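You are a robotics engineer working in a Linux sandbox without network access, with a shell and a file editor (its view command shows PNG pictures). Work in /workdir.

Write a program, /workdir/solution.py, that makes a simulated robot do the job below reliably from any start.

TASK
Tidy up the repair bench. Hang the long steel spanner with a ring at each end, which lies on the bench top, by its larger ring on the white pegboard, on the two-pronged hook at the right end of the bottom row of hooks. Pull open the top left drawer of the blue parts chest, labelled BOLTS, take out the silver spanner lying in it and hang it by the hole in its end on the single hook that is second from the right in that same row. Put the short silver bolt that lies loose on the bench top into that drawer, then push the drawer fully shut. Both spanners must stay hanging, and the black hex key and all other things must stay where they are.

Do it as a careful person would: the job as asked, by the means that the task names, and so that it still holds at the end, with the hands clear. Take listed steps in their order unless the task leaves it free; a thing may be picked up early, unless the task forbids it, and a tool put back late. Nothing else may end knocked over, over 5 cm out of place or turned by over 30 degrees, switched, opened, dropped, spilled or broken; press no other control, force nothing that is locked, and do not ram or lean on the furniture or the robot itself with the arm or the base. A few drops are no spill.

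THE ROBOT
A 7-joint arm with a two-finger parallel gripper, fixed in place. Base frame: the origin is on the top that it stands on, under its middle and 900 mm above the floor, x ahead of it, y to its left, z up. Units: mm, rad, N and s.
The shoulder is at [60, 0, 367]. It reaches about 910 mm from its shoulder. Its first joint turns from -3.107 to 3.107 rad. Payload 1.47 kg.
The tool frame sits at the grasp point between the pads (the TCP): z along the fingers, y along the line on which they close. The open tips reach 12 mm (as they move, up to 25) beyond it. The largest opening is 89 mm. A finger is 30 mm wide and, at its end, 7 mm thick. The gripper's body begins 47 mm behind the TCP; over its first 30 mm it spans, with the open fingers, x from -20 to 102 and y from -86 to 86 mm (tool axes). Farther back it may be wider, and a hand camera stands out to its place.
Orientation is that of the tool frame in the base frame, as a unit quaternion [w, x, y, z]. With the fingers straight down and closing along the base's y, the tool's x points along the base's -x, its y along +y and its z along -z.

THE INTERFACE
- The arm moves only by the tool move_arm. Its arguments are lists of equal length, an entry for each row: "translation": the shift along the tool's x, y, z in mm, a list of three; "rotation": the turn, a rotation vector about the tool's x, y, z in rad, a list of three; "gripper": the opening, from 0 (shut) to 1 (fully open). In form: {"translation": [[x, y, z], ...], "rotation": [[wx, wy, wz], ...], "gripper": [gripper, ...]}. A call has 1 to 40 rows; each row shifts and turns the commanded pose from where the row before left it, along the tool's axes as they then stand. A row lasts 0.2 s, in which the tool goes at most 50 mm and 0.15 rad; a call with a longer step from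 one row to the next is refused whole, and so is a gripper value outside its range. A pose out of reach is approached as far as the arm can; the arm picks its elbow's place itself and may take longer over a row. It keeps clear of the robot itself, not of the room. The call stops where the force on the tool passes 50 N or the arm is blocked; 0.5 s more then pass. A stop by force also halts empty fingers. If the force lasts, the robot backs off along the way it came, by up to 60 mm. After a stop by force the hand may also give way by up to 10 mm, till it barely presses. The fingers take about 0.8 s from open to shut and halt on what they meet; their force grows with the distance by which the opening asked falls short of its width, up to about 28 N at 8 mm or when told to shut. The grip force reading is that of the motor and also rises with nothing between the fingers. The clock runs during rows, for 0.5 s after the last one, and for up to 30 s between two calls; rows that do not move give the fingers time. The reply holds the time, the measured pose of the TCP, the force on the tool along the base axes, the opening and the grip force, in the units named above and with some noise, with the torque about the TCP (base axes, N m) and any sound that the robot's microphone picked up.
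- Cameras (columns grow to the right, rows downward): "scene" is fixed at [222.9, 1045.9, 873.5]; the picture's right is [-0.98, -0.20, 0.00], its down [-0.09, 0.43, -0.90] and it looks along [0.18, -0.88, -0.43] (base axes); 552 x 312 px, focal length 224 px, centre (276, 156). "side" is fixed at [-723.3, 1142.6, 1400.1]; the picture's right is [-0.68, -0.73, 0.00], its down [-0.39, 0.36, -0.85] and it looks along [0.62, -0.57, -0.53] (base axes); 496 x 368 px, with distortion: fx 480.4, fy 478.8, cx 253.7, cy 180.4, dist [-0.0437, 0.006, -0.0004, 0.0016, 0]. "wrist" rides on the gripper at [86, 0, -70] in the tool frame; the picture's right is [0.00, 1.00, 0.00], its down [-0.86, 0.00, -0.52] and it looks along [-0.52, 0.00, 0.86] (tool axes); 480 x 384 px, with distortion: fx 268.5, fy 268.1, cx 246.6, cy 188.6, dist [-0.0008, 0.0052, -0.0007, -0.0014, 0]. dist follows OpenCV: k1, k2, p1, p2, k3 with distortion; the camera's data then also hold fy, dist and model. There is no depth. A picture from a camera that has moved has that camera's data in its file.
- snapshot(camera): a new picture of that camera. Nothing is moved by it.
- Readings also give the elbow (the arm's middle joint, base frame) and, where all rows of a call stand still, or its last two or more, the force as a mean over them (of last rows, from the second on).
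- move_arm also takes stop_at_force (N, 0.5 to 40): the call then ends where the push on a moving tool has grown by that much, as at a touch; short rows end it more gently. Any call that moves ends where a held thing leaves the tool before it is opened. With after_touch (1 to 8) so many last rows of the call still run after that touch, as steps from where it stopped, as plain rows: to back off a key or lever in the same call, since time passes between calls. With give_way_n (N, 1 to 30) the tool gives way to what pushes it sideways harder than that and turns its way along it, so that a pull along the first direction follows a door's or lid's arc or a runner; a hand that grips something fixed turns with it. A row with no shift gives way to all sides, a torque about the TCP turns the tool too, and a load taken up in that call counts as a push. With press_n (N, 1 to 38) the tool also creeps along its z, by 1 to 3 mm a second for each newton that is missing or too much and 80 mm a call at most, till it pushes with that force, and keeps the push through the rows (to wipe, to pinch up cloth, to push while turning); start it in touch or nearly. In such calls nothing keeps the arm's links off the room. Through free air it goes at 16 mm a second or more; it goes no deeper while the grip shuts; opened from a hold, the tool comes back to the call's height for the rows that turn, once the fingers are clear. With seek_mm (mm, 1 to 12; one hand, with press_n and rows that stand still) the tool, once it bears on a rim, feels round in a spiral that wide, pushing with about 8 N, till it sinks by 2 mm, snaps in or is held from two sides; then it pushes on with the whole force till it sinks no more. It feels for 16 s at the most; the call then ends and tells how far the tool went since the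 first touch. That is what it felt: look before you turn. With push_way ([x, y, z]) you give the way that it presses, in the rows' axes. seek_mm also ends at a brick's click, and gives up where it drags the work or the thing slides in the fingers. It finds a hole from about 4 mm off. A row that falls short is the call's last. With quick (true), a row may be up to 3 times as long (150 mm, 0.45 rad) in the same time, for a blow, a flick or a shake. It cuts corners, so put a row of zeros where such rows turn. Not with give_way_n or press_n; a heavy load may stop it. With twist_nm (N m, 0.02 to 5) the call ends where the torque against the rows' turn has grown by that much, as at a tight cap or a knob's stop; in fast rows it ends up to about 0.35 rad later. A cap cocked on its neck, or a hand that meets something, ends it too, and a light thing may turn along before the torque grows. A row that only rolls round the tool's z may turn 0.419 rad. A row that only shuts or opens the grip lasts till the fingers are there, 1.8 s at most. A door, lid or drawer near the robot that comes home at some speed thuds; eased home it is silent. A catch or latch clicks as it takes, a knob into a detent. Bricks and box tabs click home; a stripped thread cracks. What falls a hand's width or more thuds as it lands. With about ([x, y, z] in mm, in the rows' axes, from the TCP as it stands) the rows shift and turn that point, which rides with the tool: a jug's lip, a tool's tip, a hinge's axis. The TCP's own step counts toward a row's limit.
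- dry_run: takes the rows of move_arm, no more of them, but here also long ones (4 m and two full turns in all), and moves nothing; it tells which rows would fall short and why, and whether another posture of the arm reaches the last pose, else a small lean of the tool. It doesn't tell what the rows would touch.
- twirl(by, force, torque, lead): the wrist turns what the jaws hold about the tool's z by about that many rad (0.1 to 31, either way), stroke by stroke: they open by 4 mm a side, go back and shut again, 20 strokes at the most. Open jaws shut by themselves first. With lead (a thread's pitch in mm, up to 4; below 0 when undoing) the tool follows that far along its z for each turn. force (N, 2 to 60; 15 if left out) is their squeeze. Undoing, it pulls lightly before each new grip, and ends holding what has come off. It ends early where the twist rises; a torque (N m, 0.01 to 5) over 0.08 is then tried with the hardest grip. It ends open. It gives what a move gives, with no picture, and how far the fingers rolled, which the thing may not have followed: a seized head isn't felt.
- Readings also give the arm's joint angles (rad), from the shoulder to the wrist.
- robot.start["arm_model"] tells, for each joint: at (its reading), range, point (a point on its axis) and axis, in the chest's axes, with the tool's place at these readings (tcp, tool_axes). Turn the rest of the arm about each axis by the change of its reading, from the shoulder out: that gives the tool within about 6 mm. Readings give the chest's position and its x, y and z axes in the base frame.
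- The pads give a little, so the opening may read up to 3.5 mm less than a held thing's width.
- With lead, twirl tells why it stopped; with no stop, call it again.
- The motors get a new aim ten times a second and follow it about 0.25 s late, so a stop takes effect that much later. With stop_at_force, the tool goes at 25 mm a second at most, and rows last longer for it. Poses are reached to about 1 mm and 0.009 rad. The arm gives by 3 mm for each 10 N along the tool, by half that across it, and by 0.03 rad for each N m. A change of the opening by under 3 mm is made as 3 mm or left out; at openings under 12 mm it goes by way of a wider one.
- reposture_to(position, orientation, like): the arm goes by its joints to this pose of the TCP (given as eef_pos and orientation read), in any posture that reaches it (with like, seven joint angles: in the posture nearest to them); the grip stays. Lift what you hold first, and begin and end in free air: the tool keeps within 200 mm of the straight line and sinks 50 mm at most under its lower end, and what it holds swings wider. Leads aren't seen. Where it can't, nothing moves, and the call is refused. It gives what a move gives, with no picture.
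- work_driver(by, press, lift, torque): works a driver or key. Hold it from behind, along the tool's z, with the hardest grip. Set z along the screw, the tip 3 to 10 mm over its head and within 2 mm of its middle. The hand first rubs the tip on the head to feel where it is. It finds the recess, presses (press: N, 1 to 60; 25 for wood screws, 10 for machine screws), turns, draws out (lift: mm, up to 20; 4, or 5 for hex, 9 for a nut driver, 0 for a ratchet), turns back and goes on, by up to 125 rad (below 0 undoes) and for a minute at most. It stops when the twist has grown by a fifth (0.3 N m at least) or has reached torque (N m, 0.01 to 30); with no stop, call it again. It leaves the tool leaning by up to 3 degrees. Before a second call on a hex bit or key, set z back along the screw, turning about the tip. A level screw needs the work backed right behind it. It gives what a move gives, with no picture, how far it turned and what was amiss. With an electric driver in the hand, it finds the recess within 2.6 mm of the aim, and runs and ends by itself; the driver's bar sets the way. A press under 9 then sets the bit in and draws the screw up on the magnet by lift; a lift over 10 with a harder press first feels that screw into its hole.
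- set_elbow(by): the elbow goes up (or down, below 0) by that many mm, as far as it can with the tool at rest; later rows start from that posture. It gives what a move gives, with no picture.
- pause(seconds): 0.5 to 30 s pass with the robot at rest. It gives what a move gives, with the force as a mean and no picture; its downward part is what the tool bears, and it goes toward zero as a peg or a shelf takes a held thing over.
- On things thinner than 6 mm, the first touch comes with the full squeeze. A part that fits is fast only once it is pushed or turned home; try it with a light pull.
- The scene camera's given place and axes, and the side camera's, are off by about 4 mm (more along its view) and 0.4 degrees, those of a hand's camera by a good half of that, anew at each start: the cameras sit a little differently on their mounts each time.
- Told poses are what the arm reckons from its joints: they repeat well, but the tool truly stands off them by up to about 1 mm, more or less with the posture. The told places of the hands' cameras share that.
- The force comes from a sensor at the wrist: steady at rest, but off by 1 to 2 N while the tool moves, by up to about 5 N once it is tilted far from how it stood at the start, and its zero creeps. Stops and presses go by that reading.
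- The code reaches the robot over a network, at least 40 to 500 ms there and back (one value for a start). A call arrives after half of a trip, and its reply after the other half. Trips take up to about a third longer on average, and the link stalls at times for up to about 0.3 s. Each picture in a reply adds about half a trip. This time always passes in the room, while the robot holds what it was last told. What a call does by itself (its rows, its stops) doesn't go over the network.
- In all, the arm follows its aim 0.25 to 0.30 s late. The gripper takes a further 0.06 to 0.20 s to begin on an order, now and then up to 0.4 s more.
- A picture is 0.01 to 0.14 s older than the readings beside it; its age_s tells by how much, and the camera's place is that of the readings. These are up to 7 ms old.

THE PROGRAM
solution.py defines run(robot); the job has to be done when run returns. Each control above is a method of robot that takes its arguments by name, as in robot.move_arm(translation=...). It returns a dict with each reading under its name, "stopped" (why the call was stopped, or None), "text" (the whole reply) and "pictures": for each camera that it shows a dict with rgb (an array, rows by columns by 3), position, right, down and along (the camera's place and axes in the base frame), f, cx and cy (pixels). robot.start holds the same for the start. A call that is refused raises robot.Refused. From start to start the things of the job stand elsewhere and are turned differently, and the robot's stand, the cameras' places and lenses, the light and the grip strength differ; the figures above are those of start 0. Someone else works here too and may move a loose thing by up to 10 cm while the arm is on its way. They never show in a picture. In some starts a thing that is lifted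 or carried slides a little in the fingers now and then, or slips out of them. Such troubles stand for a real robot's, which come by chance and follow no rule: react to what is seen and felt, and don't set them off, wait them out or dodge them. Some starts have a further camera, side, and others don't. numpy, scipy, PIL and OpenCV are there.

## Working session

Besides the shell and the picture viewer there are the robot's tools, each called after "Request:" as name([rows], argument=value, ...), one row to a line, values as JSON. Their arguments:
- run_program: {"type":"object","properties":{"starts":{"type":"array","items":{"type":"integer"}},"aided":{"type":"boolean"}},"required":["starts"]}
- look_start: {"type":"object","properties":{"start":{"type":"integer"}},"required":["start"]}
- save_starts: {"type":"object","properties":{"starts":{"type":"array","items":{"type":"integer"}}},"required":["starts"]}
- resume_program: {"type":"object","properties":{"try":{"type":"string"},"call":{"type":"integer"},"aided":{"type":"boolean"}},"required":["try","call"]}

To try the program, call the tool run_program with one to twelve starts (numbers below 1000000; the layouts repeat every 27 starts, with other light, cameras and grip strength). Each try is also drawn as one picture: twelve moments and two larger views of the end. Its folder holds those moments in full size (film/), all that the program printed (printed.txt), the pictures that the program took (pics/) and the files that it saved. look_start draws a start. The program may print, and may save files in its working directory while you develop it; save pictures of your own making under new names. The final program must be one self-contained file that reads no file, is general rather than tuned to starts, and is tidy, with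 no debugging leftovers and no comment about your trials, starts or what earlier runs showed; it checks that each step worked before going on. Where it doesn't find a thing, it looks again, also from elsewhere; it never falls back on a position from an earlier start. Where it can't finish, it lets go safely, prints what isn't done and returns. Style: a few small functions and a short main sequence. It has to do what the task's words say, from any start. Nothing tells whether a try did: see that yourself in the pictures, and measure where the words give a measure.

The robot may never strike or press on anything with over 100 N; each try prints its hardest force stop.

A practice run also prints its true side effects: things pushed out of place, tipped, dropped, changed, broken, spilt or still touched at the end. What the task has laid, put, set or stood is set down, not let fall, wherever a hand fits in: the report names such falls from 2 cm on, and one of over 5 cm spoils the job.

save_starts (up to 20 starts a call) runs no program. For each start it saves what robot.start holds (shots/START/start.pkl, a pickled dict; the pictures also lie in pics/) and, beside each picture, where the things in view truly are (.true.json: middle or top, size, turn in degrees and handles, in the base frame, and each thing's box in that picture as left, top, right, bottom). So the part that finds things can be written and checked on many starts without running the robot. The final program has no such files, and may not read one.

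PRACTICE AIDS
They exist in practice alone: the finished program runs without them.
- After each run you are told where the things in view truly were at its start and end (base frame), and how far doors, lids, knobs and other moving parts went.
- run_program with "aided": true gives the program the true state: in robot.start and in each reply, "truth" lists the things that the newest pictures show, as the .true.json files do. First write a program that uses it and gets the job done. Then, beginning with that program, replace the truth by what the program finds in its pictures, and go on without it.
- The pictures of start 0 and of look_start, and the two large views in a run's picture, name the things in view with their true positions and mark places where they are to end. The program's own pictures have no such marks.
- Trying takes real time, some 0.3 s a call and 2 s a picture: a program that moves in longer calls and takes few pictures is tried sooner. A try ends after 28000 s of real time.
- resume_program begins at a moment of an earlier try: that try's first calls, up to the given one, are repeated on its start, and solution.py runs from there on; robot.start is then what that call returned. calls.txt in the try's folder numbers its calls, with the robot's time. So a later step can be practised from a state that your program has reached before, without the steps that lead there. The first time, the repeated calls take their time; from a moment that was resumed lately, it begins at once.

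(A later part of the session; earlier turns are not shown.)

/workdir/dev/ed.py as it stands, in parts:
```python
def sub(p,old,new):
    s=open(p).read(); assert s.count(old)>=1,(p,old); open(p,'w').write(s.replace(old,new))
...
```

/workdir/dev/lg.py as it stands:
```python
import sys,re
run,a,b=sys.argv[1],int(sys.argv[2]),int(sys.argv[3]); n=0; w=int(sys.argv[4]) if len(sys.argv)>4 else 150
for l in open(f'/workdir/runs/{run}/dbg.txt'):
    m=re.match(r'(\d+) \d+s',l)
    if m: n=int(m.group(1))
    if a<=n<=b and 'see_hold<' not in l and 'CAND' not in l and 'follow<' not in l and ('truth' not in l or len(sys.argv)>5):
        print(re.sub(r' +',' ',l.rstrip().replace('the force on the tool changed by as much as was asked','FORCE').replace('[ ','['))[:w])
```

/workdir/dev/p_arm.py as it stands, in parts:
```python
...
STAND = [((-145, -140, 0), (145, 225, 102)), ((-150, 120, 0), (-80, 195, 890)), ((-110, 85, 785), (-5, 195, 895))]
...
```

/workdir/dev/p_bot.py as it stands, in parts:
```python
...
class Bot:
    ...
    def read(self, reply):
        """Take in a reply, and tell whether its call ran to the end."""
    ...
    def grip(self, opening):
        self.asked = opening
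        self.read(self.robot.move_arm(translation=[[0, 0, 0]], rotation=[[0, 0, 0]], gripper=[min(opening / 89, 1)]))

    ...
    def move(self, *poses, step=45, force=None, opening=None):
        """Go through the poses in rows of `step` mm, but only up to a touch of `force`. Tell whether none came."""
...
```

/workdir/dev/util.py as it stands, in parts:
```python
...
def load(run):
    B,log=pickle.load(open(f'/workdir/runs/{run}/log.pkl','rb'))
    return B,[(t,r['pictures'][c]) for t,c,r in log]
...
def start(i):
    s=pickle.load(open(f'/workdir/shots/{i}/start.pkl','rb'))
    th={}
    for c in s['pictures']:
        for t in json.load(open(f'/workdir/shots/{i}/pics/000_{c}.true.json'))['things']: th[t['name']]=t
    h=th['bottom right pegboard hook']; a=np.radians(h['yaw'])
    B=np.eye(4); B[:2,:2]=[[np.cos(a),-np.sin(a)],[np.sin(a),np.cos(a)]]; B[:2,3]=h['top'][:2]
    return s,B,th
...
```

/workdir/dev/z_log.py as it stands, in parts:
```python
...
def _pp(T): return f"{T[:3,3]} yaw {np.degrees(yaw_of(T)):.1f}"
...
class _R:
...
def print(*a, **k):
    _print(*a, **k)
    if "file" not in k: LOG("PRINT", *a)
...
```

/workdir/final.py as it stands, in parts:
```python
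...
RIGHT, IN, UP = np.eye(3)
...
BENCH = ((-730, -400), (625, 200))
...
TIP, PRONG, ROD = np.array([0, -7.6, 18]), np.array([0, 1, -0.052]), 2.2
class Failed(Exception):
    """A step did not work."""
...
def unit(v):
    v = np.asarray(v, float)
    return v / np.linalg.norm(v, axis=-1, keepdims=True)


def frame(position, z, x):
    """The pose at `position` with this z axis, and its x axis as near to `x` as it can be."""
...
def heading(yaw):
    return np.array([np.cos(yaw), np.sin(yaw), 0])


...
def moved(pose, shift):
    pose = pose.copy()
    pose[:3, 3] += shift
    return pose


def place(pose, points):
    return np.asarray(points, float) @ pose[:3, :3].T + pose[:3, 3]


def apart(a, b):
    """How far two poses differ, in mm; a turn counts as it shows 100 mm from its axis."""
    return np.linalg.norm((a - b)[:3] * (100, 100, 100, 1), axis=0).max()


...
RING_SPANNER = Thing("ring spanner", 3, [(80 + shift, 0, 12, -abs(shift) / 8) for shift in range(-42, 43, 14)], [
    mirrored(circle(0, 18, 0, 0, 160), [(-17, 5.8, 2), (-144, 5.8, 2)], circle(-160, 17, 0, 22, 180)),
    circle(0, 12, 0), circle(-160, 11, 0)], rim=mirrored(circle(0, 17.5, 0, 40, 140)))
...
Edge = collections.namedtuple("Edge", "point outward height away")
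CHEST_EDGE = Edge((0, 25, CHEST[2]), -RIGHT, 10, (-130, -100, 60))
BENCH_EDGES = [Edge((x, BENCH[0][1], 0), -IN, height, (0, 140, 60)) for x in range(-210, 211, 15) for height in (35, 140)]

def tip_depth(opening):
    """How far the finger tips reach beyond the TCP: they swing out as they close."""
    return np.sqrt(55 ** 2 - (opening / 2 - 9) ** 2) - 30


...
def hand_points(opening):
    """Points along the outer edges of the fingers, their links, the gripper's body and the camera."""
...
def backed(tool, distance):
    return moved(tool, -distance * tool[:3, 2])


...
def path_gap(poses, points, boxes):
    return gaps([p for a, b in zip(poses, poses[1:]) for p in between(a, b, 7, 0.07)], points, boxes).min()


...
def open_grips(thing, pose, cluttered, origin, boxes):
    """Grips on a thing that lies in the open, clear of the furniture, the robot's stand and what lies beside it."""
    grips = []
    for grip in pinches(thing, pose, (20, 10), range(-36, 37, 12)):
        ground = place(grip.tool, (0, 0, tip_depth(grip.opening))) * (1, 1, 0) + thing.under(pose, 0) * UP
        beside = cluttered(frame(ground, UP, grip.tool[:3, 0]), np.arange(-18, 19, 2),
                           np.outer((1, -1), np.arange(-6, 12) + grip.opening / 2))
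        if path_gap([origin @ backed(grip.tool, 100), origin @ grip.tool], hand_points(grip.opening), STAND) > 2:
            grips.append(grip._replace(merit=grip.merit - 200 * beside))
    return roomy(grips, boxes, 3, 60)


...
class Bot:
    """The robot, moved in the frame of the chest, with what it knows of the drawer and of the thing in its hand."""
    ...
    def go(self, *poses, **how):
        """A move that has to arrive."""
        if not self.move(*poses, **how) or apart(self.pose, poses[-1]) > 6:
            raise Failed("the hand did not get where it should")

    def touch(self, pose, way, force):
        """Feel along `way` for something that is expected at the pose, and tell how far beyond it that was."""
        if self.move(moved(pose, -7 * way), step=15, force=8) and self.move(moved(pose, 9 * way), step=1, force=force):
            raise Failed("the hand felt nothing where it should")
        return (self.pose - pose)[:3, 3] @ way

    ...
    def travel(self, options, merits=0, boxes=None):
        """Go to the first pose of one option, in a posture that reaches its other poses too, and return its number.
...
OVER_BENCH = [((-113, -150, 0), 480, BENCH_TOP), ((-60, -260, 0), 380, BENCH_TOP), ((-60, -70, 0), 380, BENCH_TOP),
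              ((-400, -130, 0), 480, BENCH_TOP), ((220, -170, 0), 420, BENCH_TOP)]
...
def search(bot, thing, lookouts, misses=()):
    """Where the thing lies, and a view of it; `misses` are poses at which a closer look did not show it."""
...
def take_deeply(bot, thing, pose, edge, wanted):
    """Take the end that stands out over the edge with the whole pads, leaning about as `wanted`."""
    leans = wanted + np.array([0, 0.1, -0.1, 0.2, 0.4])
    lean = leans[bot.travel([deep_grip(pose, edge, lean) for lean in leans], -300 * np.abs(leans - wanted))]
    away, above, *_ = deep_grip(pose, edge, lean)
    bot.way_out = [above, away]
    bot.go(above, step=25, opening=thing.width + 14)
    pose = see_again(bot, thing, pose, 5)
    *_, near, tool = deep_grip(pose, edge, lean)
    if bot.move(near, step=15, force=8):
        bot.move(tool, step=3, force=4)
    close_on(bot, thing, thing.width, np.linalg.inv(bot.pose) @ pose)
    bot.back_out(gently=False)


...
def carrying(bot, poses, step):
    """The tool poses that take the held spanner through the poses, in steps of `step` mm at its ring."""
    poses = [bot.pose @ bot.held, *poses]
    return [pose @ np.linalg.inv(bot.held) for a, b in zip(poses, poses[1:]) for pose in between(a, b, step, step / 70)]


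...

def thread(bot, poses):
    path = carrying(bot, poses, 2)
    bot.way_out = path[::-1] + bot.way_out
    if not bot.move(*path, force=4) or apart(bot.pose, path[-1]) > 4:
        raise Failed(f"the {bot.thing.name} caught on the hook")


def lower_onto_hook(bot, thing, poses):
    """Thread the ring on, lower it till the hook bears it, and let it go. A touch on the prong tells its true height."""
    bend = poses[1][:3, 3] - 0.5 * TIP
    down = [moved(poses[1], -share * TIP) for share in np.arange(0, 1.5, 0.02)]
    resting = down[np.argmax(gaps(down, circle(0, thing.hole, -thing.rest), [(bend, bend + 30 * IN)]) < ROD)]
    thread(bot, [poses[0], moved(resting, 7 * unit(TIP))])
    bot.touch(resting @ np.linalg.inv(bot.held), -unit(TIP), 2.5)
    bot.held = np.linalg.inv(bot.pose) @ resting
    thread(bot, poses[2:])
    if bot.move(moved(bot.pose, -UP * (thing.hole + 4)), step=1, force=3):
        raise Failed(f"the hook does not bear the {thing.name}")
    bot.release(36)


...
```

```bash
cd /workdir && mkdir -p dev/bak016 && cp dev/p_*.py dev/z_log.py dev/bak016/ && cat dev/ed.py && python dev/lg.py 016_start28 20 60 170 | head -90; sed -n 1,45p runs/016_start28/calls.txt | cut -c1-150
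```

```text
def sub(p,old,new):
    s=open(p).read(); assert s.count(old)>=1,(p,old); open(p,'w').write(s.replace(old,new))
def block(p,a,b,new):
    s=open(p).read(); i=s.index(a); j=s.index(b,i) if b else len(s); open(p,'w').write(s[:i]+new+s[j:])
H,A,V,F,T,G,B,K,Z=['/workdir/dev/'+n+'.py' for n in 'p_head p_arm p_vis p_find p_things p_grasp p_bot p_task z_log'.split()]
20 50s move<touch 16 [-30.1 -381.1 25.2] F [0.6 -0.5 0.4] op 12.1 27.4 stopped in row 10: FORCE; t
 TOUCH let_down<lay_at_edge 0.4
21 51s grip<release 1 [-30.1 -381.1 25.2] F [0.4 -0.3 0.2] op 24.5 0.1
22 60s move<go 10 [-30. -240.9 127.5] F [-0. -0.5 -0.3] op 24.5 0.1
23 64s move<follow 11 [-35.1 -244.8 122.6] F [0. 0.1 -0.3] op 24.5 0.1
25 68s move<follow 11 [-34.2 -251.1 119.8] F [-0. -0.3 -0.3] op 24.5 0.1
26 71s move<follow 11 [-30.1 -251.1 121.5] F [-0.1 -0.7 0.1] op 24.5 0.1
27 73s move<go 8 [-30.1 -390.4 60.9] F [-0.1 -0.8 0. ] op 24.5 0.1
 FIT#8 see_again<take_deeply score 0.57 at [-29.3 -460.3 3. ] yaw -89.9 d [-0.7 0.7 0. ] [0. 0. 0.1]
29 76s move<take_deeply 3 [-29.3 -404.1 41.1] F [0.2 -0.4 0. ] op 24.5 0.0
30 79s move<take_deeply 13 [-29.1 -420.1 9.6] F [-0.1 -0.7 -0.3] op 24.5 0.0
31 80s grip<close_on 1 [-29. -419.7 9.6] F [-0.3 -1. 0.1] op 12.1 27.9
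32 83s move<go 11 [-30. -250.4 122.3] F [-0.2 -1.1 -1.3] op 12.1 27.4
PRINT Trouble: the ring spanner slipped out of the fingers
37 96s move<follow 13 [-113.1 -186.5 384.8] F [-0.2 0.3 -0.1] op 0.0 20.1
38 97s grip<look_at 1 [-112.9 -186.4 384.9] F [-0.2 0.3 -0.1] op 88.7 0.1
 FIT#9 search<pick_up score 0.65 at [108.6 -61.5 3. ] yaw -4.4 d [1.3 1.4 0. ] [0. 0. 0.5]
 FIT#10 search<pick_up score 0.65 at [-51. -49.5 3. ] yaw 175.1 d [-0.3 0.4 0. ] [0. 0. 0.1]
PRINT Trouble: the arm found no way
40 106s move<follow 6 [-112.7 -184.7 384. ] F [0.2 0.5 -0.7] op 88.7 0.0
 FIT#11 search<pick_up score 0.66 at [108.4 -61.4 3. ] yaw -4.2 d [1.1 1.6 0. ] [0. 0. 0.7]
 FIT#12 search<pick_up score 0.64 at [-50.8 -49.7 3. ] yaw 175.4 d [-0.5 0.5 0. ] [0. 0. 0.3]
PRINT Trouble: the arm found no way
42 115s move<follow 6 [-112.6 -184.8 384.3] F [-0.1 0.7 -0.4] op 88.7 0.0
 FIT#13 search<pick_up score 0.66 at [109. -61.6 3. ] yaw -4.3 d [-0.3 1.2 0. ] [0. 0. 0.6]
 FIT#14 search<pick_up score 0.65 at [-50.9 -49.7 3. ] yaw 174.8 d [1.7 0.6 0. ] [0. 0. -0.3]
PRINT Trouble: the arm found no way
44 124s move<follow 6 [-113.5 -185.6 384.1] F [-0.5 0.8 -0.4] op 88.7 0.1
 FIT#15 search<pick_up score 0.65 at [108.9 -61.6 3. ] yaw -4.4 d [-0.5 1.2 0. ] [0. 0. 0.5]
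 FIT#16 search<pick_up score 0.65 at [-50.7 -49.6 3. ] yaw 174.9 d [1.5 0.5 0. ] [0. 0. -0.1]
PRINT Trouble: the arm found no way
46 133s move<follow 6 [-113.3 -185.2 385.3] F [0.1 0.5 -0.4] op 88.7 0.1
 FIT#17 search<pick_up score 0.67 at [109. -61.3 3. ] yaw -4.3 d [-0.4 1.6 0. ] [0. 0. 0.6]
 FIT#18 search<pick_up score 0.65 at [-50.3 -49.3 3. ] yaw 175.4 d [1.1 0.3 0. ] [0. 0. 0.3]
48 140s move<follow 6 [-60.3 -299.2 283.8] F [-0.2 0.4 -0.4] op 88.7 0.1
50 148s move<follow 11 [-59.4 -108.9 285.8] F [0. 0.4 -0.3] op 88.7 0.0
 FIT#19 search<pick_up score 0.70 at [108.9 -61.4 3. ] yaw -4.2 d [-0.4 1.4 0. ] [0. 0. 0.7]
 FIT#20 search<pick_up score 0.68 at [-50.3 -49.4 3. ] yaw 174.9 d [1.1 0.3 0. ] [0. 0. -0.2]
 FIT#21 search<pick_up score 0.70 at [108.8 -61.4 3. ] yaw -4.2 d [-0.6 1.4 0. ] [0. 0. 0.7]
 FIT#22 search<pick_up score 0.69 at [-50.1 -49.4 3. ] yaw 174.8 d [0.9 0.3 0. ] [0. 0. -0.2]
53 162s move<follow 6 [ 19.8 -139. 331.4] F [-0.4 0.9 -0.6] op 88.7 0.0
 FIT#23 search<pick_up score 0.67 at [108.9 -60. 3. ] yaw -4.4 d [-0.4 0.8 0. ] [0. 0. 0.5]
 FIT#24 search<pick_up score 0.65 at [-51.1 -47.7 3. ] yaw 175.1 d [1.8 0.7 0. ] [0. 0. 0.]
56 173s move<follow 12 [147.5 6.7 563.2] F [0. 0.7 -0.3] op 88.7 0.0
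 FIT#25 search<pick_up score 0.22 at [-13.1 -3. 361. ] yaw 178.1 d [2.6 9. 0. ] [0. 0. -1.9]
 FIT#26 search<pick_up score 0.18 at [150.3 9.1 361. ] yaw 3.3 d [1.8 3.1 0. ] [0. 0. 3.3]
 FIT#27 search<pick_up score 0.19 at [272.8 -3.3 361. ] yaw 2.5 d [-1.7 -7.3 0. ] [0. 0. 2.5]
 FIT#28 search<pick_up score 0.19 at [113.6 -4.8 361. ] yaw 178.5 d [1.9 8.8 0. ] [0. 0. -1.5]
 FIT#29 search<pick_up score 0.17 at [176.1 5.2 361. ] yaw -0.6 d [1.5 2.7 0. ] [0. 0. 1.9]
 FIT#30 search<pick_up score 0.17 at [16.1 10.9 361. ] yaw 170.3 d [-0.4 -1.5 0. ] [0. 0. -7.3]
 FIT#31 search<pick_up score 0.23 at [393.6 179.5 361. ] yaw -0.8 d [9.1 -2.5 0. ] [0. 0. -0.8]
 FIT#32 search<pick_up score 0.22 at [228.9 181.4 361. ] yaw 179.4 d [-3.4 0.6 0. ] [0. 0. -0.6]
PRINT Trouble: the ring spanner was not found
 FIT#33 search<pick_up score 0.67 at [109. -66.5 3. ] yaw -6.1 d [0.1 -3.7 0. ] [0. 0. -1.1]
 FIT#34 search<pick_up score 0.68 at [-50.5 -50.1 3. ] yaw 174.1 d [1.2 1. 0. ] [0. 0. -1.]
PRINT Trouble: the arm found no way
1 5.7 s move_arm
2 9.3 s move_arm
3 9.4 s snapshot
4 14.6 s move_arm
5 14.7 s snapshot
6 24.4 s reposture_to
7 25.8 s reposture_to
8 27.2 s reposture_to
9 28.7 s reposture_to
10 28.9 s snapshot
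11 31.1 s move_arm
12 35.8 s move_arm
13 35.9 s snapshot
14 38.3 s move_arm
15 41.0 s move_arm
16 42.1 s move_arm
17 43.3 s move_arm
18 46.7 s move_arm
19 47.8 s move_arm
20 50.4 s move_arm
21 51.4 s move_arm
22 60.0 s move_arm
23 63.5 s move_arm
24 65.2 s reposture_to
25 68.1 s move_arm
26 70.9 s move_arm
27 73.2 s move_arm
28 73.3 s snapshot
29 75.6 s move_arm
30 78.8 s move_arm
31 80.2 s move_arm
32 83.1 s move_arm
33 86.8 s reposture_to
34 88.4 s reposture_to
35 90.0 s reposture_to
36 91.7 s reposture_to
37 95.7 s move_arm
38 97.3 s move_arm
39 97.4 s snapshot
40 106.2 s move_arm
41 106.3 s snapshot
42 114.8 s move_arm
43 114.9 s snapshot
44 124.0 s move_arm
45 124.1 s snapshot
```

```bash
cd /workdir && python - <<'E'
exec(open('/workdir/dev/ed.py').read())
sub(G,"BENCH_EDGES = [Edge((x, BENCH[0][1], 0), -IN","BENCH_EDGES = [Edge((x, BENCH[0][1] - 4, 0), -IN")
sub(K,"""    if bot.move(near, step=15, force=8):
        bot.move(tool, step=3, force=4)
""","""    if not (bot.move(near, step=15, force=8) and bot.move(tool, step=3, force=4)) and apart(bot.pose, tool) > 8:
        raise Failed(f"a finger landed on something beside the {thing.name}")
""")
sub(K,"""def thread(bot, poses):
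    path = carrying(bot, poses, 2)
    bot.way_out = path[::-1] + bot.way_out
    if not bot.move(*path, force=4) or""","""def thread(bot, poses, force):
    path = carrying(bot, poses, 2)
    bot.way_out = path[::-1] + bot.way_out
    if not bot.move(*path, force=force) or""")
sub(K,"thread(bot, [poses[0], moved(resting, 7 * unit(TIP))])","thread(bot, [poses[0], moved(resting, 7 * unit(TIP))], 4)")
sub(K,"thread(bot, poses[2:])","thread(bot, poses[2:], 7)")
sub(G,"""        if path_gap([origin @ backed(grip.tool, 100), origin @ grip.tool], hand_points(grip.opening), STAND) > 2:
            grips.append(grip._replace(merit=grip.merit - 200 * beside))
""","""        gap = path_gap([origin @ backed(grip.tool, 100), origin @ grip.tool], hand_points(grip.opening), STAND)
        if gap > 2:
            grips.append(grip._replace(merit=grip.merit - 200 * beside - max(0, 25 - gap) / 2))
""")
E
sh build.sh; cat build.sh; head -40 dev/ex4.py; cat dev/util.py; ls runs/016_start28 runs/016_start28/film
```

```text
1259 final.py
cd /workdir/dev
cat p_head.py p_arm.py p_vis.py p_find.py p_things.py p_grasp.py p_bot.py p_task.py > ../final.py
if [ "$1" = final ]; then cp ../final.py ../solution.py; else cat ../final.py z_log.py > ../solution.py; fi
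cd ..; python -c "import solution" && wc -l final.py
def looks(p,d,tilt=20):
    out=[]; t=np.radians(tilt)
    for a in np.radians(np.arange(0,360,45)):
        h=np.array([np.cos(a),np.sin(a),0]); T=frame((0,0,0),-UP*np.cos(t)+h*np.sin(t),h)
        T[:3,3]=p-T[:3,:3]@(np.array([86,0,-70])+d*unit([-.38,0,.92])); out.append([T])
    return out
def run(robot):
    b=Bot(robot,bench_truth(robot.start)); Bi=np.linalg.inv(b.B)
    try:
        if b.aim[1,3]>-200: b.go(moved(b.aim,(-200-b.aim[1,3])*IN))
        b.travel(alts=looks(np.array([-150,-290,0.]),480)); r=b.snap('survey')
        t=[t for t in robot.start['truth']+r['truth'] if t['name']=='axle bolt'][-1]; p=place(Bi,t['centre'])
        b.travel(alts=looks(p,190,10)); b.snap('bolt')
        b.travel(alts=looks(np.array([-68,-342,0.]),240,15)); b.snap('ring')
        a=np.radians(40); z=np.array([0,np.sin(a),-np.cos(a)])
        K=frame([67,-165,298]-8*z,z,-IN)
        V=moved(K,-100*z)
        b.travel(V,K,moved(K,-120*IN),moved(V,-120*IN)); r=b.snap('knob')
        b.go(moved(K,-30*z),grip=.5)
        b.go(K,step=15,stop_at_force=8)
        b.go(K,grip=0)
        b.go(moved(K,-110*IN),step=15); f=b.F
        b.go(moved(K,-135*IN),step=5,stop_at_force=10); o=b.pose[1,3]-K[1,3]
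        b.go(b.aim,grip=.5); b.go(moved(b.aim,-70*z))
        b.boxes.append(DRAWER)
        V=frame([67,-150,440],-UP,-IN)
        b.go(moved(b.aim,90*UP),V,grip=1); r=b.snap('in')
        t=[t for t in r['truth'] if t['name']=='spanner'][0]
        print('F',f,'open',o,'spanner',place(Bi,t['centre']),t['yaw']-np.degrees(np.arctan2(b.B[1,0],b.B[0,0])))
    finally: b.save()
import numpy as np, cv2, pickle, sys
sys.path.insert(0,'/workdir')
from mont import mont
np.set_printoptions(precision=2,suppress=True,linewidth=160)
def load(run):
    B,log=pickle.load(open(f'/workdir/runs/{run}/log.pkl','rb'))
    return B,[(t,r['pictures'][c]) for t,c,r in log]
def KD(p): return np.array([[p['f'],0,p['cx']],[0,p.get('fy',p['f']),p['cy']],[0,0,1.]]),np.array(p.get('dist',np.zeros(5)),float)
def camR(p):
    U,_,V=np.linalg.svd(np.array([p['right'],p['down'],p['along']])); return U@V
def proj(p,B,X):
    X=np.atleast_2d(X)@B[:3,:3].T+B[:3,3]; C=(X-p['position'])@camR(p).T
    K,D=KD(p); return cv2.projectPoints(C,np.zeros(3),np.zeros(3),K,D)[0][:,0]
def ray(p,B,uv):
    K,D=KD(p); n=cv2.undistortPoints(np.array([[uv]],float),K,D)[0,0]
    d=camR(p).T@np.r_[n,1]; return B[:3,:3].T@(p['position']-B[:3,3]),B[:3,:3].T@d/np.linalg.norm(d)
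def tri(B,obs):
    A=np.zeros((3,3));b=np.zeros(3)
    for p,uv in obs:
        o,d=ray(p,B,uv); M=np.eye(3)-np.outer(d,d); A+=M;b+=M@o
    X=np.linalg.solve(A,b); return X,[np.round(proj(p,B,X)[0]-uv,1).tolist() for p,uv in obs]
def onplane(p,B,uv,ax,val):
    o,d=ray(p,B,uv); return o+d*(val-o[ax])/d[ax]
def crop(p,c,r=40,s=6,grid=10):
    im=p['rgb'][:,:,::-1]; x0,y0=int(c[0]-r),int(c[1]-r)
    M=np.array([[s,0,-s*x0],[0,s,-s*y0]],float)
    o=cv2.warpAffine(np.ascontiguousarray(im),M,(2*r*s,2*r*s),flags=cv2.INTER_CUBIC)
    for x in range((x0//grid+1)*grid,x0+2*r,grid):
        cv2.line(o,((x-x0)*s,0),((x-x0)*s,8),(0,0,255)); cv2.putText(o,str(x),((x-x0)*s-12,20),0,.35,(0,0,255))
    for y in range((y0//grid+1)*grid,y0+2*r,grid):
        cv2.line(o,(0,(y-y0)*s),(8,(y-y0)*s),(0,0,255)); cv2.putText(o,str(y),(9,(y-y0)*s+3),0,.35,(0,0,255))
    for x in range((x0//grid+1)*grid,x0+2*r,grid):
        for y in range((y0//grid+1)*grid,y0+2*r,grid): cv2.circle(o,((x-x0)*s,(y-y0)*s),1,(255,0,0),-1)
    return o
def ortho(p,B,o,ex,ey,w,h,s=1.0):
    gx,gy=np.meshgrid(np.arange(int(w*s))/s,np.arange(int(h*s))/s)
    X=np.array(o)+gx.reshape(-1,1)*np.array(ex)+gy.reshape(-1,1)*np.array(ey)
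    uv=proj(p,B,X).astype(np.float32).reshape(gx.shape+(2,))
    return cv2.remap(np.ascontiguousarray(p['rgb'][:,:,::-1]),uv[...,0],uv[...,1],cv2.INTER_CUBIC)
import json
def start(i):
    s=pickle.load(open(f'/workdir/shots/{i}/start.pkl','rb'))
    th={}
    for c in s['pictures']:
        for t in json.load(open(f'/workdir/shots/{i}/pics/000_{c}.true.json'))['things']: th[t['name']]=t
    h=th['bottom right pegboard hook']; a=np.radians(h['yaw'])
    B=np.eye(4); B[:2,:2]=[[np.cos(a),-np.sin(a)],[np.sin(a),np.cos(a)]]; B[:2,3]=h['top'][:2]
    return s,B,th
def drawbox(im,p,B,lo,hi,s,col=(0,255,0)):
    import itertools
    C=np.array(list(itertools.product(*zip(lo,hi))),float)
    for i in range(8):
        for j in range(i):
            if (C[i]!=C[j]).sum()==1:
                X=np.linspace(C[i],C[j],12); W=X@B[:3,:3].T+B[:3,3]
                d=(W-p['position'])@p['along']; ok=d>0.5*np.linalg.norm(W-p['position'],axis=1)
                if ok.sum()>1: cv2.polylines(im,[np.int32((proj(p,B,X[ok])+.5)*s*8-4)],False,col,1,cv2.LINE_AA,3)
def big(p,s): return cv2.resize(np.ascontiguousarray(p['rgb'][:,:,::-1]),None,fx=s,fy=s,interpolation=cv2.INTER_CUBIC)
def grid(im,o,ex,ey,s,step=10):
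    h,w=im.shape[:2]
    for k in range(int(w/s/step)+1):
        cv2.putText(im,str(int(o[0]+ex*k*step)),(int(k*step*s)-10,10),0,.35,(0,0,255))
        for j in range(int(h/s/step)+1): cv2.circle(im,(int(k*step*s),int(j*step*s)),1,(255,0,0),-1)
    for j in range(int(h/s/step)+1): cv2.putText(im,str(int(o[1]+ey*j*step)),(0,int(j*step*s)+3),0,.35,(0,0,255))
    return im
def draw(view,pieces,pose,s=2,im=None,col=(0,255,0)):
    if im is None: im=cv2.resize(np.uint8(view.rgb[:,:,::-1]),None,fx=s,fy=s,interpolation=cv2.INTER_CUBIC)
    uv=view.project(pieces@pose[:3,:3].T+pose[:3,3])
    for a,b in uv: cv2.line(im,tuple(np.int32(((a+.5)*s-.5)*8)),tuple(np.int32(((b+.5)*s-.5)*8)),col,1,cv2.LINE_AA,3)
    return im
runs/016_start28:
calls.txt
dbg.txt
film
film.png
log.pkl
pics
printed.txt
solution.py

runs/016_start28/film:
00_0s.png
01_31s.png
02_60s.png
03_87s.png
04_124s.png
05_162s.png
06_237s.png
07_309s.png
08_399s.png
09_506s.png
10_642s.png
11_801s.png
```

```bash
cd /workdir && ls runs/016_start28/pics | head -30; python - <<'E'
import cv2,glob
a=cv2.imread('/workdir/runs/016_start28/film/04_124s.png'); print(a.shape)
f=sorted(glob.glob('/workdir/runs/016_start28/pics/*wrist*.png'))
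print(f[:12])
E
```

```text
000_scene.json
000_scene.png
000_side.json
000_side.png
000_wrist.json
000_wrist.png
004_wrist.json
004_wrist.png
007_wrist.json
007_wrist.png
013_wrist.json
013_wrist.png
017_wrist.json
017_wrist.png
038_wrist.json
038_wrist.png
052_wrist.json
052_wrist.png
055_wrist.json
055_wrist.png
058_wrist.json
058_wrist.png
061_wrist.json
061_wrist.png
064_wrist.json
064_wrist.png
067_wrist.json
067_wrist.png
070_wrist.json
070_wrist.png
(400, 640, 3)
['/workdir/runs/016_start28/pics/000_wrist.png', '/workdir/runs/016_start28/pics/004_wrist.png', '/workdir/runs/016_start28/pics/007_wrist.png', '/workdir/runs/016_start28/pics/013_wrist.png', '/workdir/runs/016_start28/pics/017_wrist.png', '/workdir/runs/016_start28/pics/038_wrist.png', '/workdir/runs/016_start28/pics/052_wrist.png', '/workdir/runs/016_start28/pics/055_wrist.png', '/workdir/runs/016_start28/pics/058_wrist.png', '/workdir/runs/016_start28/pics/061_wrist.png', '/workdir/runs/016_start28/pics/064_wrist.png', '/workdir/runs/016_start28/pics/067_wrist.png']
```

View /workdir/runs/016_start28/film/04_124s.png

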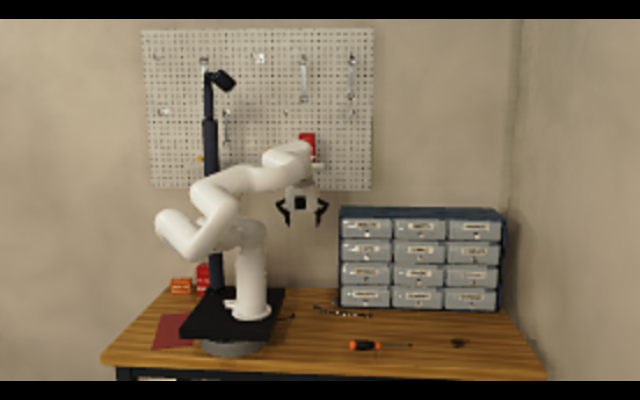

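```bash
cd /workdir && cat > dev/ex5.py <<'E'

def press(point, way, roll, lean):
    tool = frame(point, -UP * np.cos(lean) - way * np.sin(lean), way) @ frame((0, 0, 0), UP, heading(roll))
    return moved(tool, -tool[:3, :3] @ (heading(-roll) * (15, 7, 0) + UP * tip_depth(0)))

def run(robot):
    S = pickle.load(open('/workdir/runs/016_start28/log.pkl', 'rb')); st = pickle.load(open('/workdir/shots/28/start.pkl', 'rb'))
    r = _R(robot); now = robot.start; r.start = st
    bot = Bot(r); bot.read(now); bot.asked = 89
    bot.origin = [c for c in S['calls'] if c[0] == 38][0][5]
    thing = RING_SPANNER
    try:
        for roll, lean, way, dist in ((0, .5, -IN, 45), (np.pi / 2, .6, -IN, 45), (np.pi, .5, -IN, 45)):
            pose, view = search(bot, thing, OVER_BENCH)
            print('pose', _pp(pose))
            top = place(pose, thing.middle + 2 * UP)
            tools = [press(top, way, ro, lean) for ro in ((roll, -roll) if roll == np.pi / 2 else (roll,))]
            try: k = bot.travel([[backed(t, 130), t, moved(t, dist * way)] for t in tools])
            except Failed as e: print(e); continue
            tool = tools[k]
            bot.grip(0)
            bot.go(backed(tool, 110), backed(tool, 35), step=15, force=8)
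            print('touch', bot.touch(tool, tool[:3, 2], 4))
            p = moved(bot.pose, -1.0 * UP)
            print(bot.move(p, moved(p, dist * way), step=10, force=15))
            bot.go(backed(bot.pose, 130))
        pose, view = search(bot, thing, OVER_BENCH)
        print('pose', _pp(pose))
    finally:
        pickle.dump(_S, open("log.pkl", "wb"))
E
cat final.py dev/z_log.py dev/ex5.py > solution.py
```

```text
(no output)
```

Request:
resume_program(try="016_start28", call=38, aided=true)

```text
start 28: the program ran to its end; ended at 201 s after 39 calls; force stops 0; side effects: none; picture: runs/017_start28/film.png
truly, at the start (base frame, mm): 19 mm ring spanner middle [300.0, 79.0, 3.0], turned 0.0 degrees; bottom right pegboard hook top [368.0, 421.0, 723.0], turned 0.0 degrees; bolts drawer middle [435.0, 360.0, 297.0], slid to 0.0 (shut 0.0, open 120.0); spanner middle [436.0, 335.0, 284.0], turned 0.0 degrees; bottom third pegboard hook top [114.0, 428.0, 723.0], turned 0.0 degrees; axle bolt middle [257.0, 264.0, 9.0], turned -26.0 degrees; inner tube box middle [200.0, 429.0, 588.0], turned 0.0 degrees
truly, at the end (base frame, mm): 19 mm ring spanner middle [361.0, 124.0, 3.0], turned 131.0 degrees; bottom right pegboard hook top [368.0, 421.0, 723.0], turned 0.0 degrees; bolts drawer middle [435.0, 360.0, 297.0], slid to 0.0 (shut 0.0, open 120.0); bottom third pegboard hook top [114.0, 428.0, 723.0], turned 0.0 degrees; axle bolt middle [257.0, 264.0, 9.0], turned -26.0 degrees; caps drawer middle [435.0, 360.0, 207.0], slid to -0.0 (shut 0.0, open 120.0); inner tube box middle [200.0, 429.0, 588.0], turned 0.0 degrees; hex key middle [130.0, 180.0, 3.0], turned 20.0 degrees; brake pads box middle [80.0, 429.0, 558.0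], turned 0.0 degrees; spokes drawer middle [435.0, 360.0, 117.0], slid to -0.0 (shut 0.0, open 120.0)
truly, parts that move: bolts drawer slides from 0 (shut) to 120 (open) mm: 0 at the start, 0 to 0 on the way, 0 at the end; caps drawer slides from 0 (shut) to 120 (open) mm: 0 at the start, 0 to 0 on the way, -0 at the end; spokes drawer slides from 0 (shut) to 120 (open) mm: 0 at the start, 0 to 0 on the way, -0 at the end; nuts drawer slides from 0 (shut) to 120 (open) mm: 0 at the start, 0 to 0 on the way, 0 at the end; spacers drawer slides from 0 (shut) to 120 (open) mm: 0 at the start, 0 to 0 on the way, 0 at the end; pads drawer slides from 0 (shut) to 120 (open) mm: 0 at the start, 0 to 0 on the way, 0 at the end; links drawer slides from 0 (shut) to 120 (open) mm: 0 at the start, 0 to 0 on the way, 0 at the end; bearings drawer slides from 0 (shut) to 120 (open) mm: 0 at the start, 0 to 0 on the way, 0 at the end
pose [-51.  -49.5   3. ] yaw 175.1
touch -0.09291629718641278
True
pose [-52.1 -88.5   3. ] yaw -177.3
touch 1.8106166459728612
True
pose [ 99.  -88.5   3. ] yaw 24.1
touch 0.3298839881780376
True
pose [  88.6 -107.2    3. ] yaw 40.6
```

```bash
cd /workdir && grep -v "CAND\|FIT" runs/017_start28/dbg.txt | cut -c1-170; grep CAND runs/017_start28/dbg.txt | cut -c1-200
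```

```text
1 100s move<follow 6 [-112.9 -185.1  384.7] F [ 0.2  0.5 -0.3] op 88.7 0.0  
     truth 19 mm ring spanner [ 29.1 -55.7   3. ] 84 90
     truth axle bolt [-74.7 -16.2   9. ] -26 0
PRINT pose [-51.  -49.5   3. ] yaw 175.1
3 109s follow<travel R [ -44.2 -186.7  351.8] F [-0.5  0.2 -0.5] op 88.7 0.0 [1.1, -1.4, -0.8, 2.7, -0.5, 1.4, 0.1] 
4 111s follow<travel R [   7.5 -174.2  296.8] F [-0.4  0.7  0.3] op 88.7 0.0 [1.3, -1.5, -1.1, 2.7, -0.9, 1.3, 1.0] 
5 113s follow<travel R [  34.  -148.6  226.4] F [-0.7  0.3  0.2] op 88.7 0.0 [1.5, -1.5, -1.4, 2.7, -1.2, 1.2, 1.8] 
6 115s follow<travel R [  28.  -116.6  147.2] F [-0.2  0.7 -0.5] op 88.7 0.0 [1.6, -1.5, -1.7, 2.7, -1.4, 1.0, 2.6] 
7 116s grip<<module> 1 [  28.2 -116.6  147.3] F [-0.2  0.6 -0.6] op 0.0 22.6  
8 121s move<go 8 [ 27.8 -71.8  64.2] F [-0.5  0.5 -0.4] op 0.0 22.5  
9 123s move<touch 3 [ 29.  -58.5  39.7] F [-0.4  0.5 -0.1] op 0.0 22.2  
10 126s move<touch 18 [ 29.1 -54.8  33.6] F [-0.3  0.6  0.2] op 0.0 22.6  stopped in row 11: the force on the tool changed by as much as was asked; t
   TOUCH <module><_run_code -0.1
PRINT touch -0.09291629718641278
11 129s move<<module> 7 [ 28.5 -99.8  32. ] F [-0.1  0.9 -0.2] op 0.0 22.7  
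PRINT True
12 130s move<go 4 [  27.9 -162.4  145.9] F [-0.1  0.6 -0.5] op 0.0 22.5  
13 133s move<follow 6 [   0.3 -140.5  269.3] F [ 0.1 -0.  -0.2] op 0.0 22.3  
14 136s move<follow 10 [-138.  -125.1  384.3] F [ 0.   0.  -0.3] op 0.0 22.9  
15 137s grip<look_at 1 [-137.9 -125.1  384.2] F [ 0.   0.  -0.3] op 88.7 0.0  
     truth 19 mm ring spanner [ 28.  -84.7   3. ] 92 90
     truth axle bolt [-74.7 -16.2   9. ] -26 0
PRINT pose [-52.1 -88.5   3. ] yaw -177.3
17 146s follow<travel R [  22.3 -158.9  301.6] F [ 0.1 -0.1 -0.1] op 88.7 0.1 [1.5, -1.1, -1.0, 2.6, -0.8, 1.3, 1.7] 
18 149s move<follow 11 [  27.2 -166.7  136.8] F [-0.3  0.6 -0.4] op 88.7 0.1  
19 150s grip<<module> 1 [  27.2 -166.7  136.8] F [-0.3  0.6 -0.5] op 0.0 18.2  
20 155s move<go 9 [  27.6 -112.4   57.5] F [-0.2  0.9 -0.3] op 0.0 18.6  
21 157s move<touch 3 [ 26.8 -97.2  34.5] F [-0.4  0.8 -0.2] op 0.0 18.4  
22 160s move<touch 18 [ 27.4 -91.4  27.7] F [-0.5  0.9  0.1] op 0.0 18.4  stopped in row 13: the force on the tool changed by as much as was asked; t
   TOUCH <module><_run_code 1.8
PRINT touch 1.8106166459728612
23 163s move<<module> 7 [  27.1 -136.4   27.7] F [-0.3  2.1  3.1] op 0.0 18.2  
PRINT True
24 165s move<go 4 [  26.9 -210.7  133.3] F [-0.5  1.1 -0.5] op 0.0 19.0  
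25 167s follow<travel R [   2.  -197.   286.8] F [-0.4  0.6 -0.4] op 0.0 18.1 [1.2, -1.5, -1.1, 2.7, -0.8, 1.3, 0.0] 
26 169s follow<travel R [-113.4 -185.4  384.7] F [-0.6  0.1  0.2] op 0.0 18.4 [1.2, -1.5, -0.5, 2.7, -0.3, 1.6, -0.6] 
27 170s grip<look_at 1 [-112.7 -185.   384.2] F [-0.1  0.2 -0.1] op 88.7 0.1  
     truth 19 mm ring spanner [  27.8 -119.7    3. ] 114 90
     truth axle bolt [-74.7 -16.2   9. ] -26 0
PRINT pose [ 99.  -88.5   3. ] yaw 24.1
29 179s follow<travel R [  -1.6 -198.7  291.2] F [-0.3  0.6 -0.4] op 88.7 0.1 [1.2, -1.5, -1.1, 2.7, -0.8, 1.3, -0.7] 
30 180s follow<travel R [  26.1 -182.1  147.5] F [-0.7  0.6  0. ] op 88.7 0.0 [1.3, -1.5, -1.7, 2.7, -1.3, 1.1, -0.7] 
31 182s grip<<module> 1 [  26.  -181.5  147.2] F [-0.4  0.7 -0.2] op 0.0 18.7  
32 187s move<go 8 [  26.8 -135.9   64.2] F [-0.2  0.7 -0.3] op 0.0 18.9  
33 189s move<touch 3 [  26.  -123.2   40.2] F [-0.3  0.8  0.1] op 0.0 18.4  
34 192s move<touch 18 [  26.5 -118.5   33.6] F [-0.3  1.1  0.3] op 0.0 18.8  stopped in row 11: the force on the tool changed by as much as was asked; t
   TOUCH <module><_run_code 0.3
PRINT touch 0.3298839881780376
35 194s move<<module> 7 [  26.5 -163.4   33.5] F [-0.1  2.5  2.6] op 0.0 19.1  
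PRINT True
36 196s move<go 4 [  26.2 -226.6  146. ] F [-0.4  1.2 -0.2] op 0.0 19.2  
37 199s move<follow 11 [ -88.7 -175.8  383.8] F [-0.2  0.1 -0.4] op 0.0 18.3  
38 201s grip<look_at 1 [ -88.9 -175.8  383.9] F [-0.3  0.1 -0.2] op 88.7 0.0  
     truth 19 mm ring spanner [  28.6 -156.7    3. ] 131 90
     truth axle bolt [-74.7 -16.2   9. ] -26 0
PRINT pose [  88.6 -107.2    3. ] yaw 40.6
   CAND ring spanner | [109.2 -62.8   3. ] yaw -4.9 1.21 | [-77.7 -33.    3. ] yaw 167.7 0.54 | [ 34.3 -69.2   3. ] yaw -24.7 0.44
   CAND ring spanner | [107.4 -80.6   3. ] yaw 2.5 1.19 | [136.6   0.6   3. ] yaw -177.5 0.44 | [275.2  10.8   3. ] yaw 4.9 0.44
   CAND ring spanner | [100.3 -86.8   3. ] yaw 24.7 1.15 | [ -74.8 -158.8    3. ] yaw -160.3 0.47 | [-226.5  -56.     3. ] yaw 0.0 0.42
   CAND ring spanner | [  89.4 -109.5    3. ] yaw 39.5 1.11 | [163.2  12.2   3. ] yaw 172.6 0.46 | [138.6  -1.4   3. ] yaw -177.5 0.42
```

```bash
cd /workdir && cat dev/t_holds.py | head -30; python dev/t_holds.py '01[3-6]_*' | cut -c1-220 | head -70
```

```text
import sys,glob,pickle,numpy as np
from scipy.spatial.transform import Rotation
np.set_printoptions(precision=1,suppress=True,linewidth=200)
NAMES={"ring spanner": "19 mm ring spanner", "silver spanner": "spanner","bolt":"axle bolt"}
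for run in sorted(sum((glob.glob('/workdir/runs/'+a) for a in sys.argv[1:]),[])):
    try: S=pickle.load(open(run+'/log.pkl','rb'))
    except Exception as e: continue
    print('==',run.split('/')[-1])
    ev=[(c[0],'c',c) for c in S['calls']]+[(v[0],'v',v) for v in S['views']]
    ev.sort(key=lambda e:e[0]); last={}; prev=None; thing=None
    for n,k,e in ev:
        if k=='v':
            r=e[5]; tool=e[3]
            for t in r.get('truth',[]): last[t['name']]=t
            if thing and 'see_hold' in e[1] or thing and 'aim' in e[1]:
                t=last.get(NAMES[thing]); 
                if t: print('    view',n,thing,'true middle in tool',tool[:3,:3].T@(np.array(t['centre'])-tool[:3,3]),'g in tool',-tool[2,:3])
        else:
            if len(e)<9: continue
            r=e[4]; R=Rotation.from_quat(np.roll(r['orientation'],-1)).as_matrix()
            if e[7] and not thing and prev is not None:
                t=last.get(NAMES[e[7]]); 
                if t: print('  take',n,e[7],'true middle in tool',prev[0].T@(np.array(t['centre'])-prev[1]),'t',prev[2],'grip',prev[3])
            thing=e[7]
            if 'left the tool' in (r['stopped'] or ''): print('  DROP',n,e[2],'t',r['time_s'],'g in tool',-R[2])
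            prev=R,np.array(r['eef_pos']),r['time_s'],r['finger_force']
== 013_start0
  take 24 ring spanner true middle in tool [-16.8  -0.2  22.8] t 71.3 grip 28.3
    view 30 ring spanner true middle in tool [-17.3  -0.1  22.9] g in tool [-1. -0. -0.]
    view 32 ring spanner true middle in tool [-16.6  -0.4  21.9] g in tool [-1.  0.  0.]
    view 34 ring spanner true middle in tool [-17.    0.3  22.6] g in tool [-0.7  0.   0.7]
  take 90 silver spanner true middle in tool [-10.3  -0.1  23.6] t 264.4 grip 28.2
    view 94 silver spanner true middle in tool [-13.6   1.6  23.5] g in tool [-0.8 -0.5 -0.3]
    view 96 silver spanner true middle in tool [-14.2   0.3  23.6] g in tool [-0.8 -0.5 -0.3]
    view 98 silver spanner true middle in tool [-13.9   1.1  23.6] g in tool [-0.9 -0.2  0.5]
  take 118 bolt true middle in tool [10.2  0.5 17.1] t 350.6 grip 27.8
== 013_start1
  take 22 ring spanner true middle in tool [-32.9   0.5  23. ] t 54.1 grip 23.5
  DROP 25 follow<travel t 69.7 g in tool [-0.2  0.2  1. ]
  take 40 ring spanner true middle in tool [-17.5   0.9  22.9] t 104.3 grip 24.0
    view 45 ring spanner true middle in tool [-18.2   0.1  22.2] g in tool [-1.  0.  0.]
    view 47 ring spanner true middle in tool [-22.1   0.6  22.7] g in tool [-1.  0.  0.]
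    view 49 ring spanner true middle in tool [-22.    0.8  22.3] g in tool [-0.7 -0.   0.7]
  take 106 silver spanner true middle in tool [-18.9   0.3  22.1] t 284.0 grip 23.8
    view 110 silver spanner true middle in tool [-19.6   1.3  22.2] g in tool [-0.9 -0.5 -0. ]
    view 112 silver spanner true middle in tool [-18.6   1.7  22.3] g in tool [-0.9 -0.5  0. ]
    view 114 silver spanner true middle in tool [-19.1   0.6  22.1] g in tool [-0.4 -0.2  0.9]
  take 138 bolt true middle in tool [-14.5  -0.5  16.4] t 376.4 grip 23.6
== 013_start11
  take 18 ring spanner true middle in tool [-32.4   0.1  23.2] t 48.5 grip 28.0
  DROP 22 move<go t 66.2 g in tool [-0.8 -0.   0.6]
  take 41 ring spanner true middle in tool [-27.2   0.1  12.8] t 114.5 grip 28.0
    view 45 ring spanner true middle in tool [-30.5  -0.3  14.7] g in tool [-0.8  0.  -0.6]
    view 47 ring spanner true middle in tool [-30.5  -0.4  14.7] g in tool [-0.8  0.  -0.5]
    view 49 ring spanner true middle in tool [-30.5  -0.1  14.7] g in tool [-1.   0.1  0.2]
  take 107 silver spanner true middle in tool [-21.2   1.6  22.2] t 272.4 grip 28.0
    view 114 silver spanner true middle in tool [-22.    0.4  22.6] g in tool [-1. -0.  0.]
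    view 116 silver spanner true middle in tool [-21.6   1.2  22.2] g in tool [-1. -0. -0.]
    view 118 silver spanner true middle in tool [-23.1   0.7  24.5] g in tool [-0.5  0.   0.9]
  DROP 119 move<lower_onto_hook t 314.3 g in tool [-0.8  0.   0.5]
  take 142 bolt true middle in tool [21.5  0.9 13.5] t 357.1 grip 28.3
== 013_start12
  take 22 ring spanner true middle in tool [-17.7   0.4  22.5] t 49.1 grip 27.2
    view 28 ring spanner true middle in tool [-17.9   0.1  22.3] g in tool [-1. -0. -0.]
    view 30 ring spanner true middle in tool [-17.4   0.6  23.1] g in tool [-1.  0.  0.]
    view 32 ring spanner true middle in tool [-17.5   0.4  22.9] g in tool [-0.7  0.   0.7]
  take 93 silver spanner true middle in tool [-7.   1.7 25.2] t 227.1 grip 27.8
    view 98 silver spanner true middle in tool [-7.2  1.8 24.6] g in tool [-0.8 -0.5 -0.3]
    view 100 silver spanner true middle in tool [-7.3  1.4 24.8] g in tool [-0.8 -0.5 -0.4]
    view 102 silver spanner true middle in tool [-5.9  2.  25.8] g in tool [-0.7 -0.2  0.6]
  take 123 bolt true middle in tool [ 9.4 -1.4 16.6] t 308.0 grip 28.3
== 013_start20
  take 16 ring spanner true middle in tool [-17.1  -1.1  23.5] t 40.7 grip 28.1
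  DROP 20 follow<travel t 57.2 g in tool [-0.4 -0.   0.9]
== 013_start21
  take 20 ring spanner true middle in tool [-16.4   1.4  23.6] t 53.3 grip 22.7
    view 26 ring spanner true middle in tool [-23.    1.7  25.1] g in tool [-1.  0.  0.]
    view 28 ring spanner true middle in tool [-22.3   1.8  25.2] g in tool [-1. -0.  0.]
    view 30 ring spanner true middle in tool [-21.3   2.1  25.4] g in tool [-0.7  0.   0.7]
  DROP 31 move<lower_onto_hook t 90.4 g in tool [-0.7  0.   0.7]
  take 69 ring spanner true middle in tool [-11.7  -1.1  28.9] t 184.8 grip 22.9
    view 73 ring spanner true middle in tool [-13.    0.7  29.5] g in tool [-1.  -0.   0.2]
    view 75 ring spanner true middle in tool [-13.    1.   29.7] g in tool [-1.  -0.   0.2]
    view 77 ring spanner true middle in tool [-11.9   0.2  29.2] g in tool [-0.5  0.   0.8]
  take 113 silver spanner true middle in tool [-11.7  -0.4  24.2] t 315.4 grip 22.6
    view 117 silver spanner true middle in tool [-16.4   1.8  22.8] g in tool [-0.8 -0.5 -0.4]
    view 119 silver spanner true middle in tool [-15.5   2.4  23.4] g in tool [-0.8 -0.5 -0.4]
    view 121 silver spanner true middle in tool [-15.5   2.6  22.9] g in tool [-0.8 -0.2  0.5]
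  take 142 bolt true middle in tool [ 9.7  0.5 20.2] t 405.2 grip 23.1
== 013_start4
  take 22 ring spanner true middle in tool [-16.9  -0.3  22.7] t 51.6 grip 26.4
    view 28 ring spanner true middle in tool [-19.9   0.3  22.3] g in tool [-1. -0.  0.]
    view 30 ring spanner true middle in tool [-19.1  -0.   22.7] g in tool [-1.  0.  0.]
    view 32 ring spanner true middle in tool [-20.1   0.6  22.5] g in tool [-0.7  0.   0.7]
  take 68 silver spanner true middle in tool [-17.2   0.6  23.7] t 170.2 grip 26.4
    view 72 silver spanner true middle in tool [-19.7   1.8  28.5] g in tool [-1.   0.   0.1]
```

```bash
cd /workdir && cat dev/t_flip.py
```

```text
exec(open('/workdir/dev/offl.py').read())
RING_SPANNER = Thing("ring spanner", 3, 12, 62, (-16, 0, 16), [
    mirrored(circle(0, 18, 0, 0, 160), [(-17, 5.8, 2), (-144, 5.8, 2)], circle(-160, 17, 0, 22, 180)),
    circle(0, 12, 0), circle(-160, 11, 0)])
TOP=((-730,-400,0),(625,200,0))
def ok(P,T,off): return abs((np.degrees(yaw_of(P)-yaw_of(T))-off+180)%360-180)<90
def L2(view,pose,r0=15.5,r1=19.6,a=50):
    A,R=np.meshgrid(np.radians(np.r_[90-a:90+a+1:5,270-a:270+a+1:5]),np.arange(r0,r1,.5))
    return view.sample(np.abs(warmth(view)),place(pose,np.dstack([R*np.cos(A),R*np.sin(A),0*A]))).mean()
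res=[]
for run in DATA:
    C,V,th=runviews(run); print(run[4:],end='')
    for tag,thing,name,surf,off in (('survey',RING_SPANNER,'19 mm ring spanner',TOP,-90),('ring',RING_SPANNER,'19 mm ring spanner',((-100,-320,0),(50,-80,0)),-90)):
        v=V[tag]; T=true_pose(C,v.truth.get(name,th.get(name)))
        P=candidates(v,thing,surf,4)[0][0]; good=ok(P,T,off); F=frame(2*thing.middle,UP,-RIGHT)
        if not good: P=P@F
        sp=[4,4,0,0,0,6/thing.reach]
        r=[refine([v],thing.outline,Q,sp,400) for Q in (P,P@F)]
        row=[r[0][1]-r[1][1]]+[L2(v,r[1][0],*k)-L2(v,r[0][0],*k) for k in ((15.5,19.6,15),(15.5,19.6,50),(16.5,18.6,50))]+[large_ring_first(v,r[0][0])-large_ring_first(v,r[1][0])]
        print(' |',tag[:2],'+' if good else 'X',f'{r[0][1]:.2f}',*[f'{x:.3f}' for x in row],end=''); res.append(row)
    print()
res=np.array(res); print(res[::2].mean(0)/res[::2].std(0),res[1::2].mean(0)/res[1::2].std(0))
```

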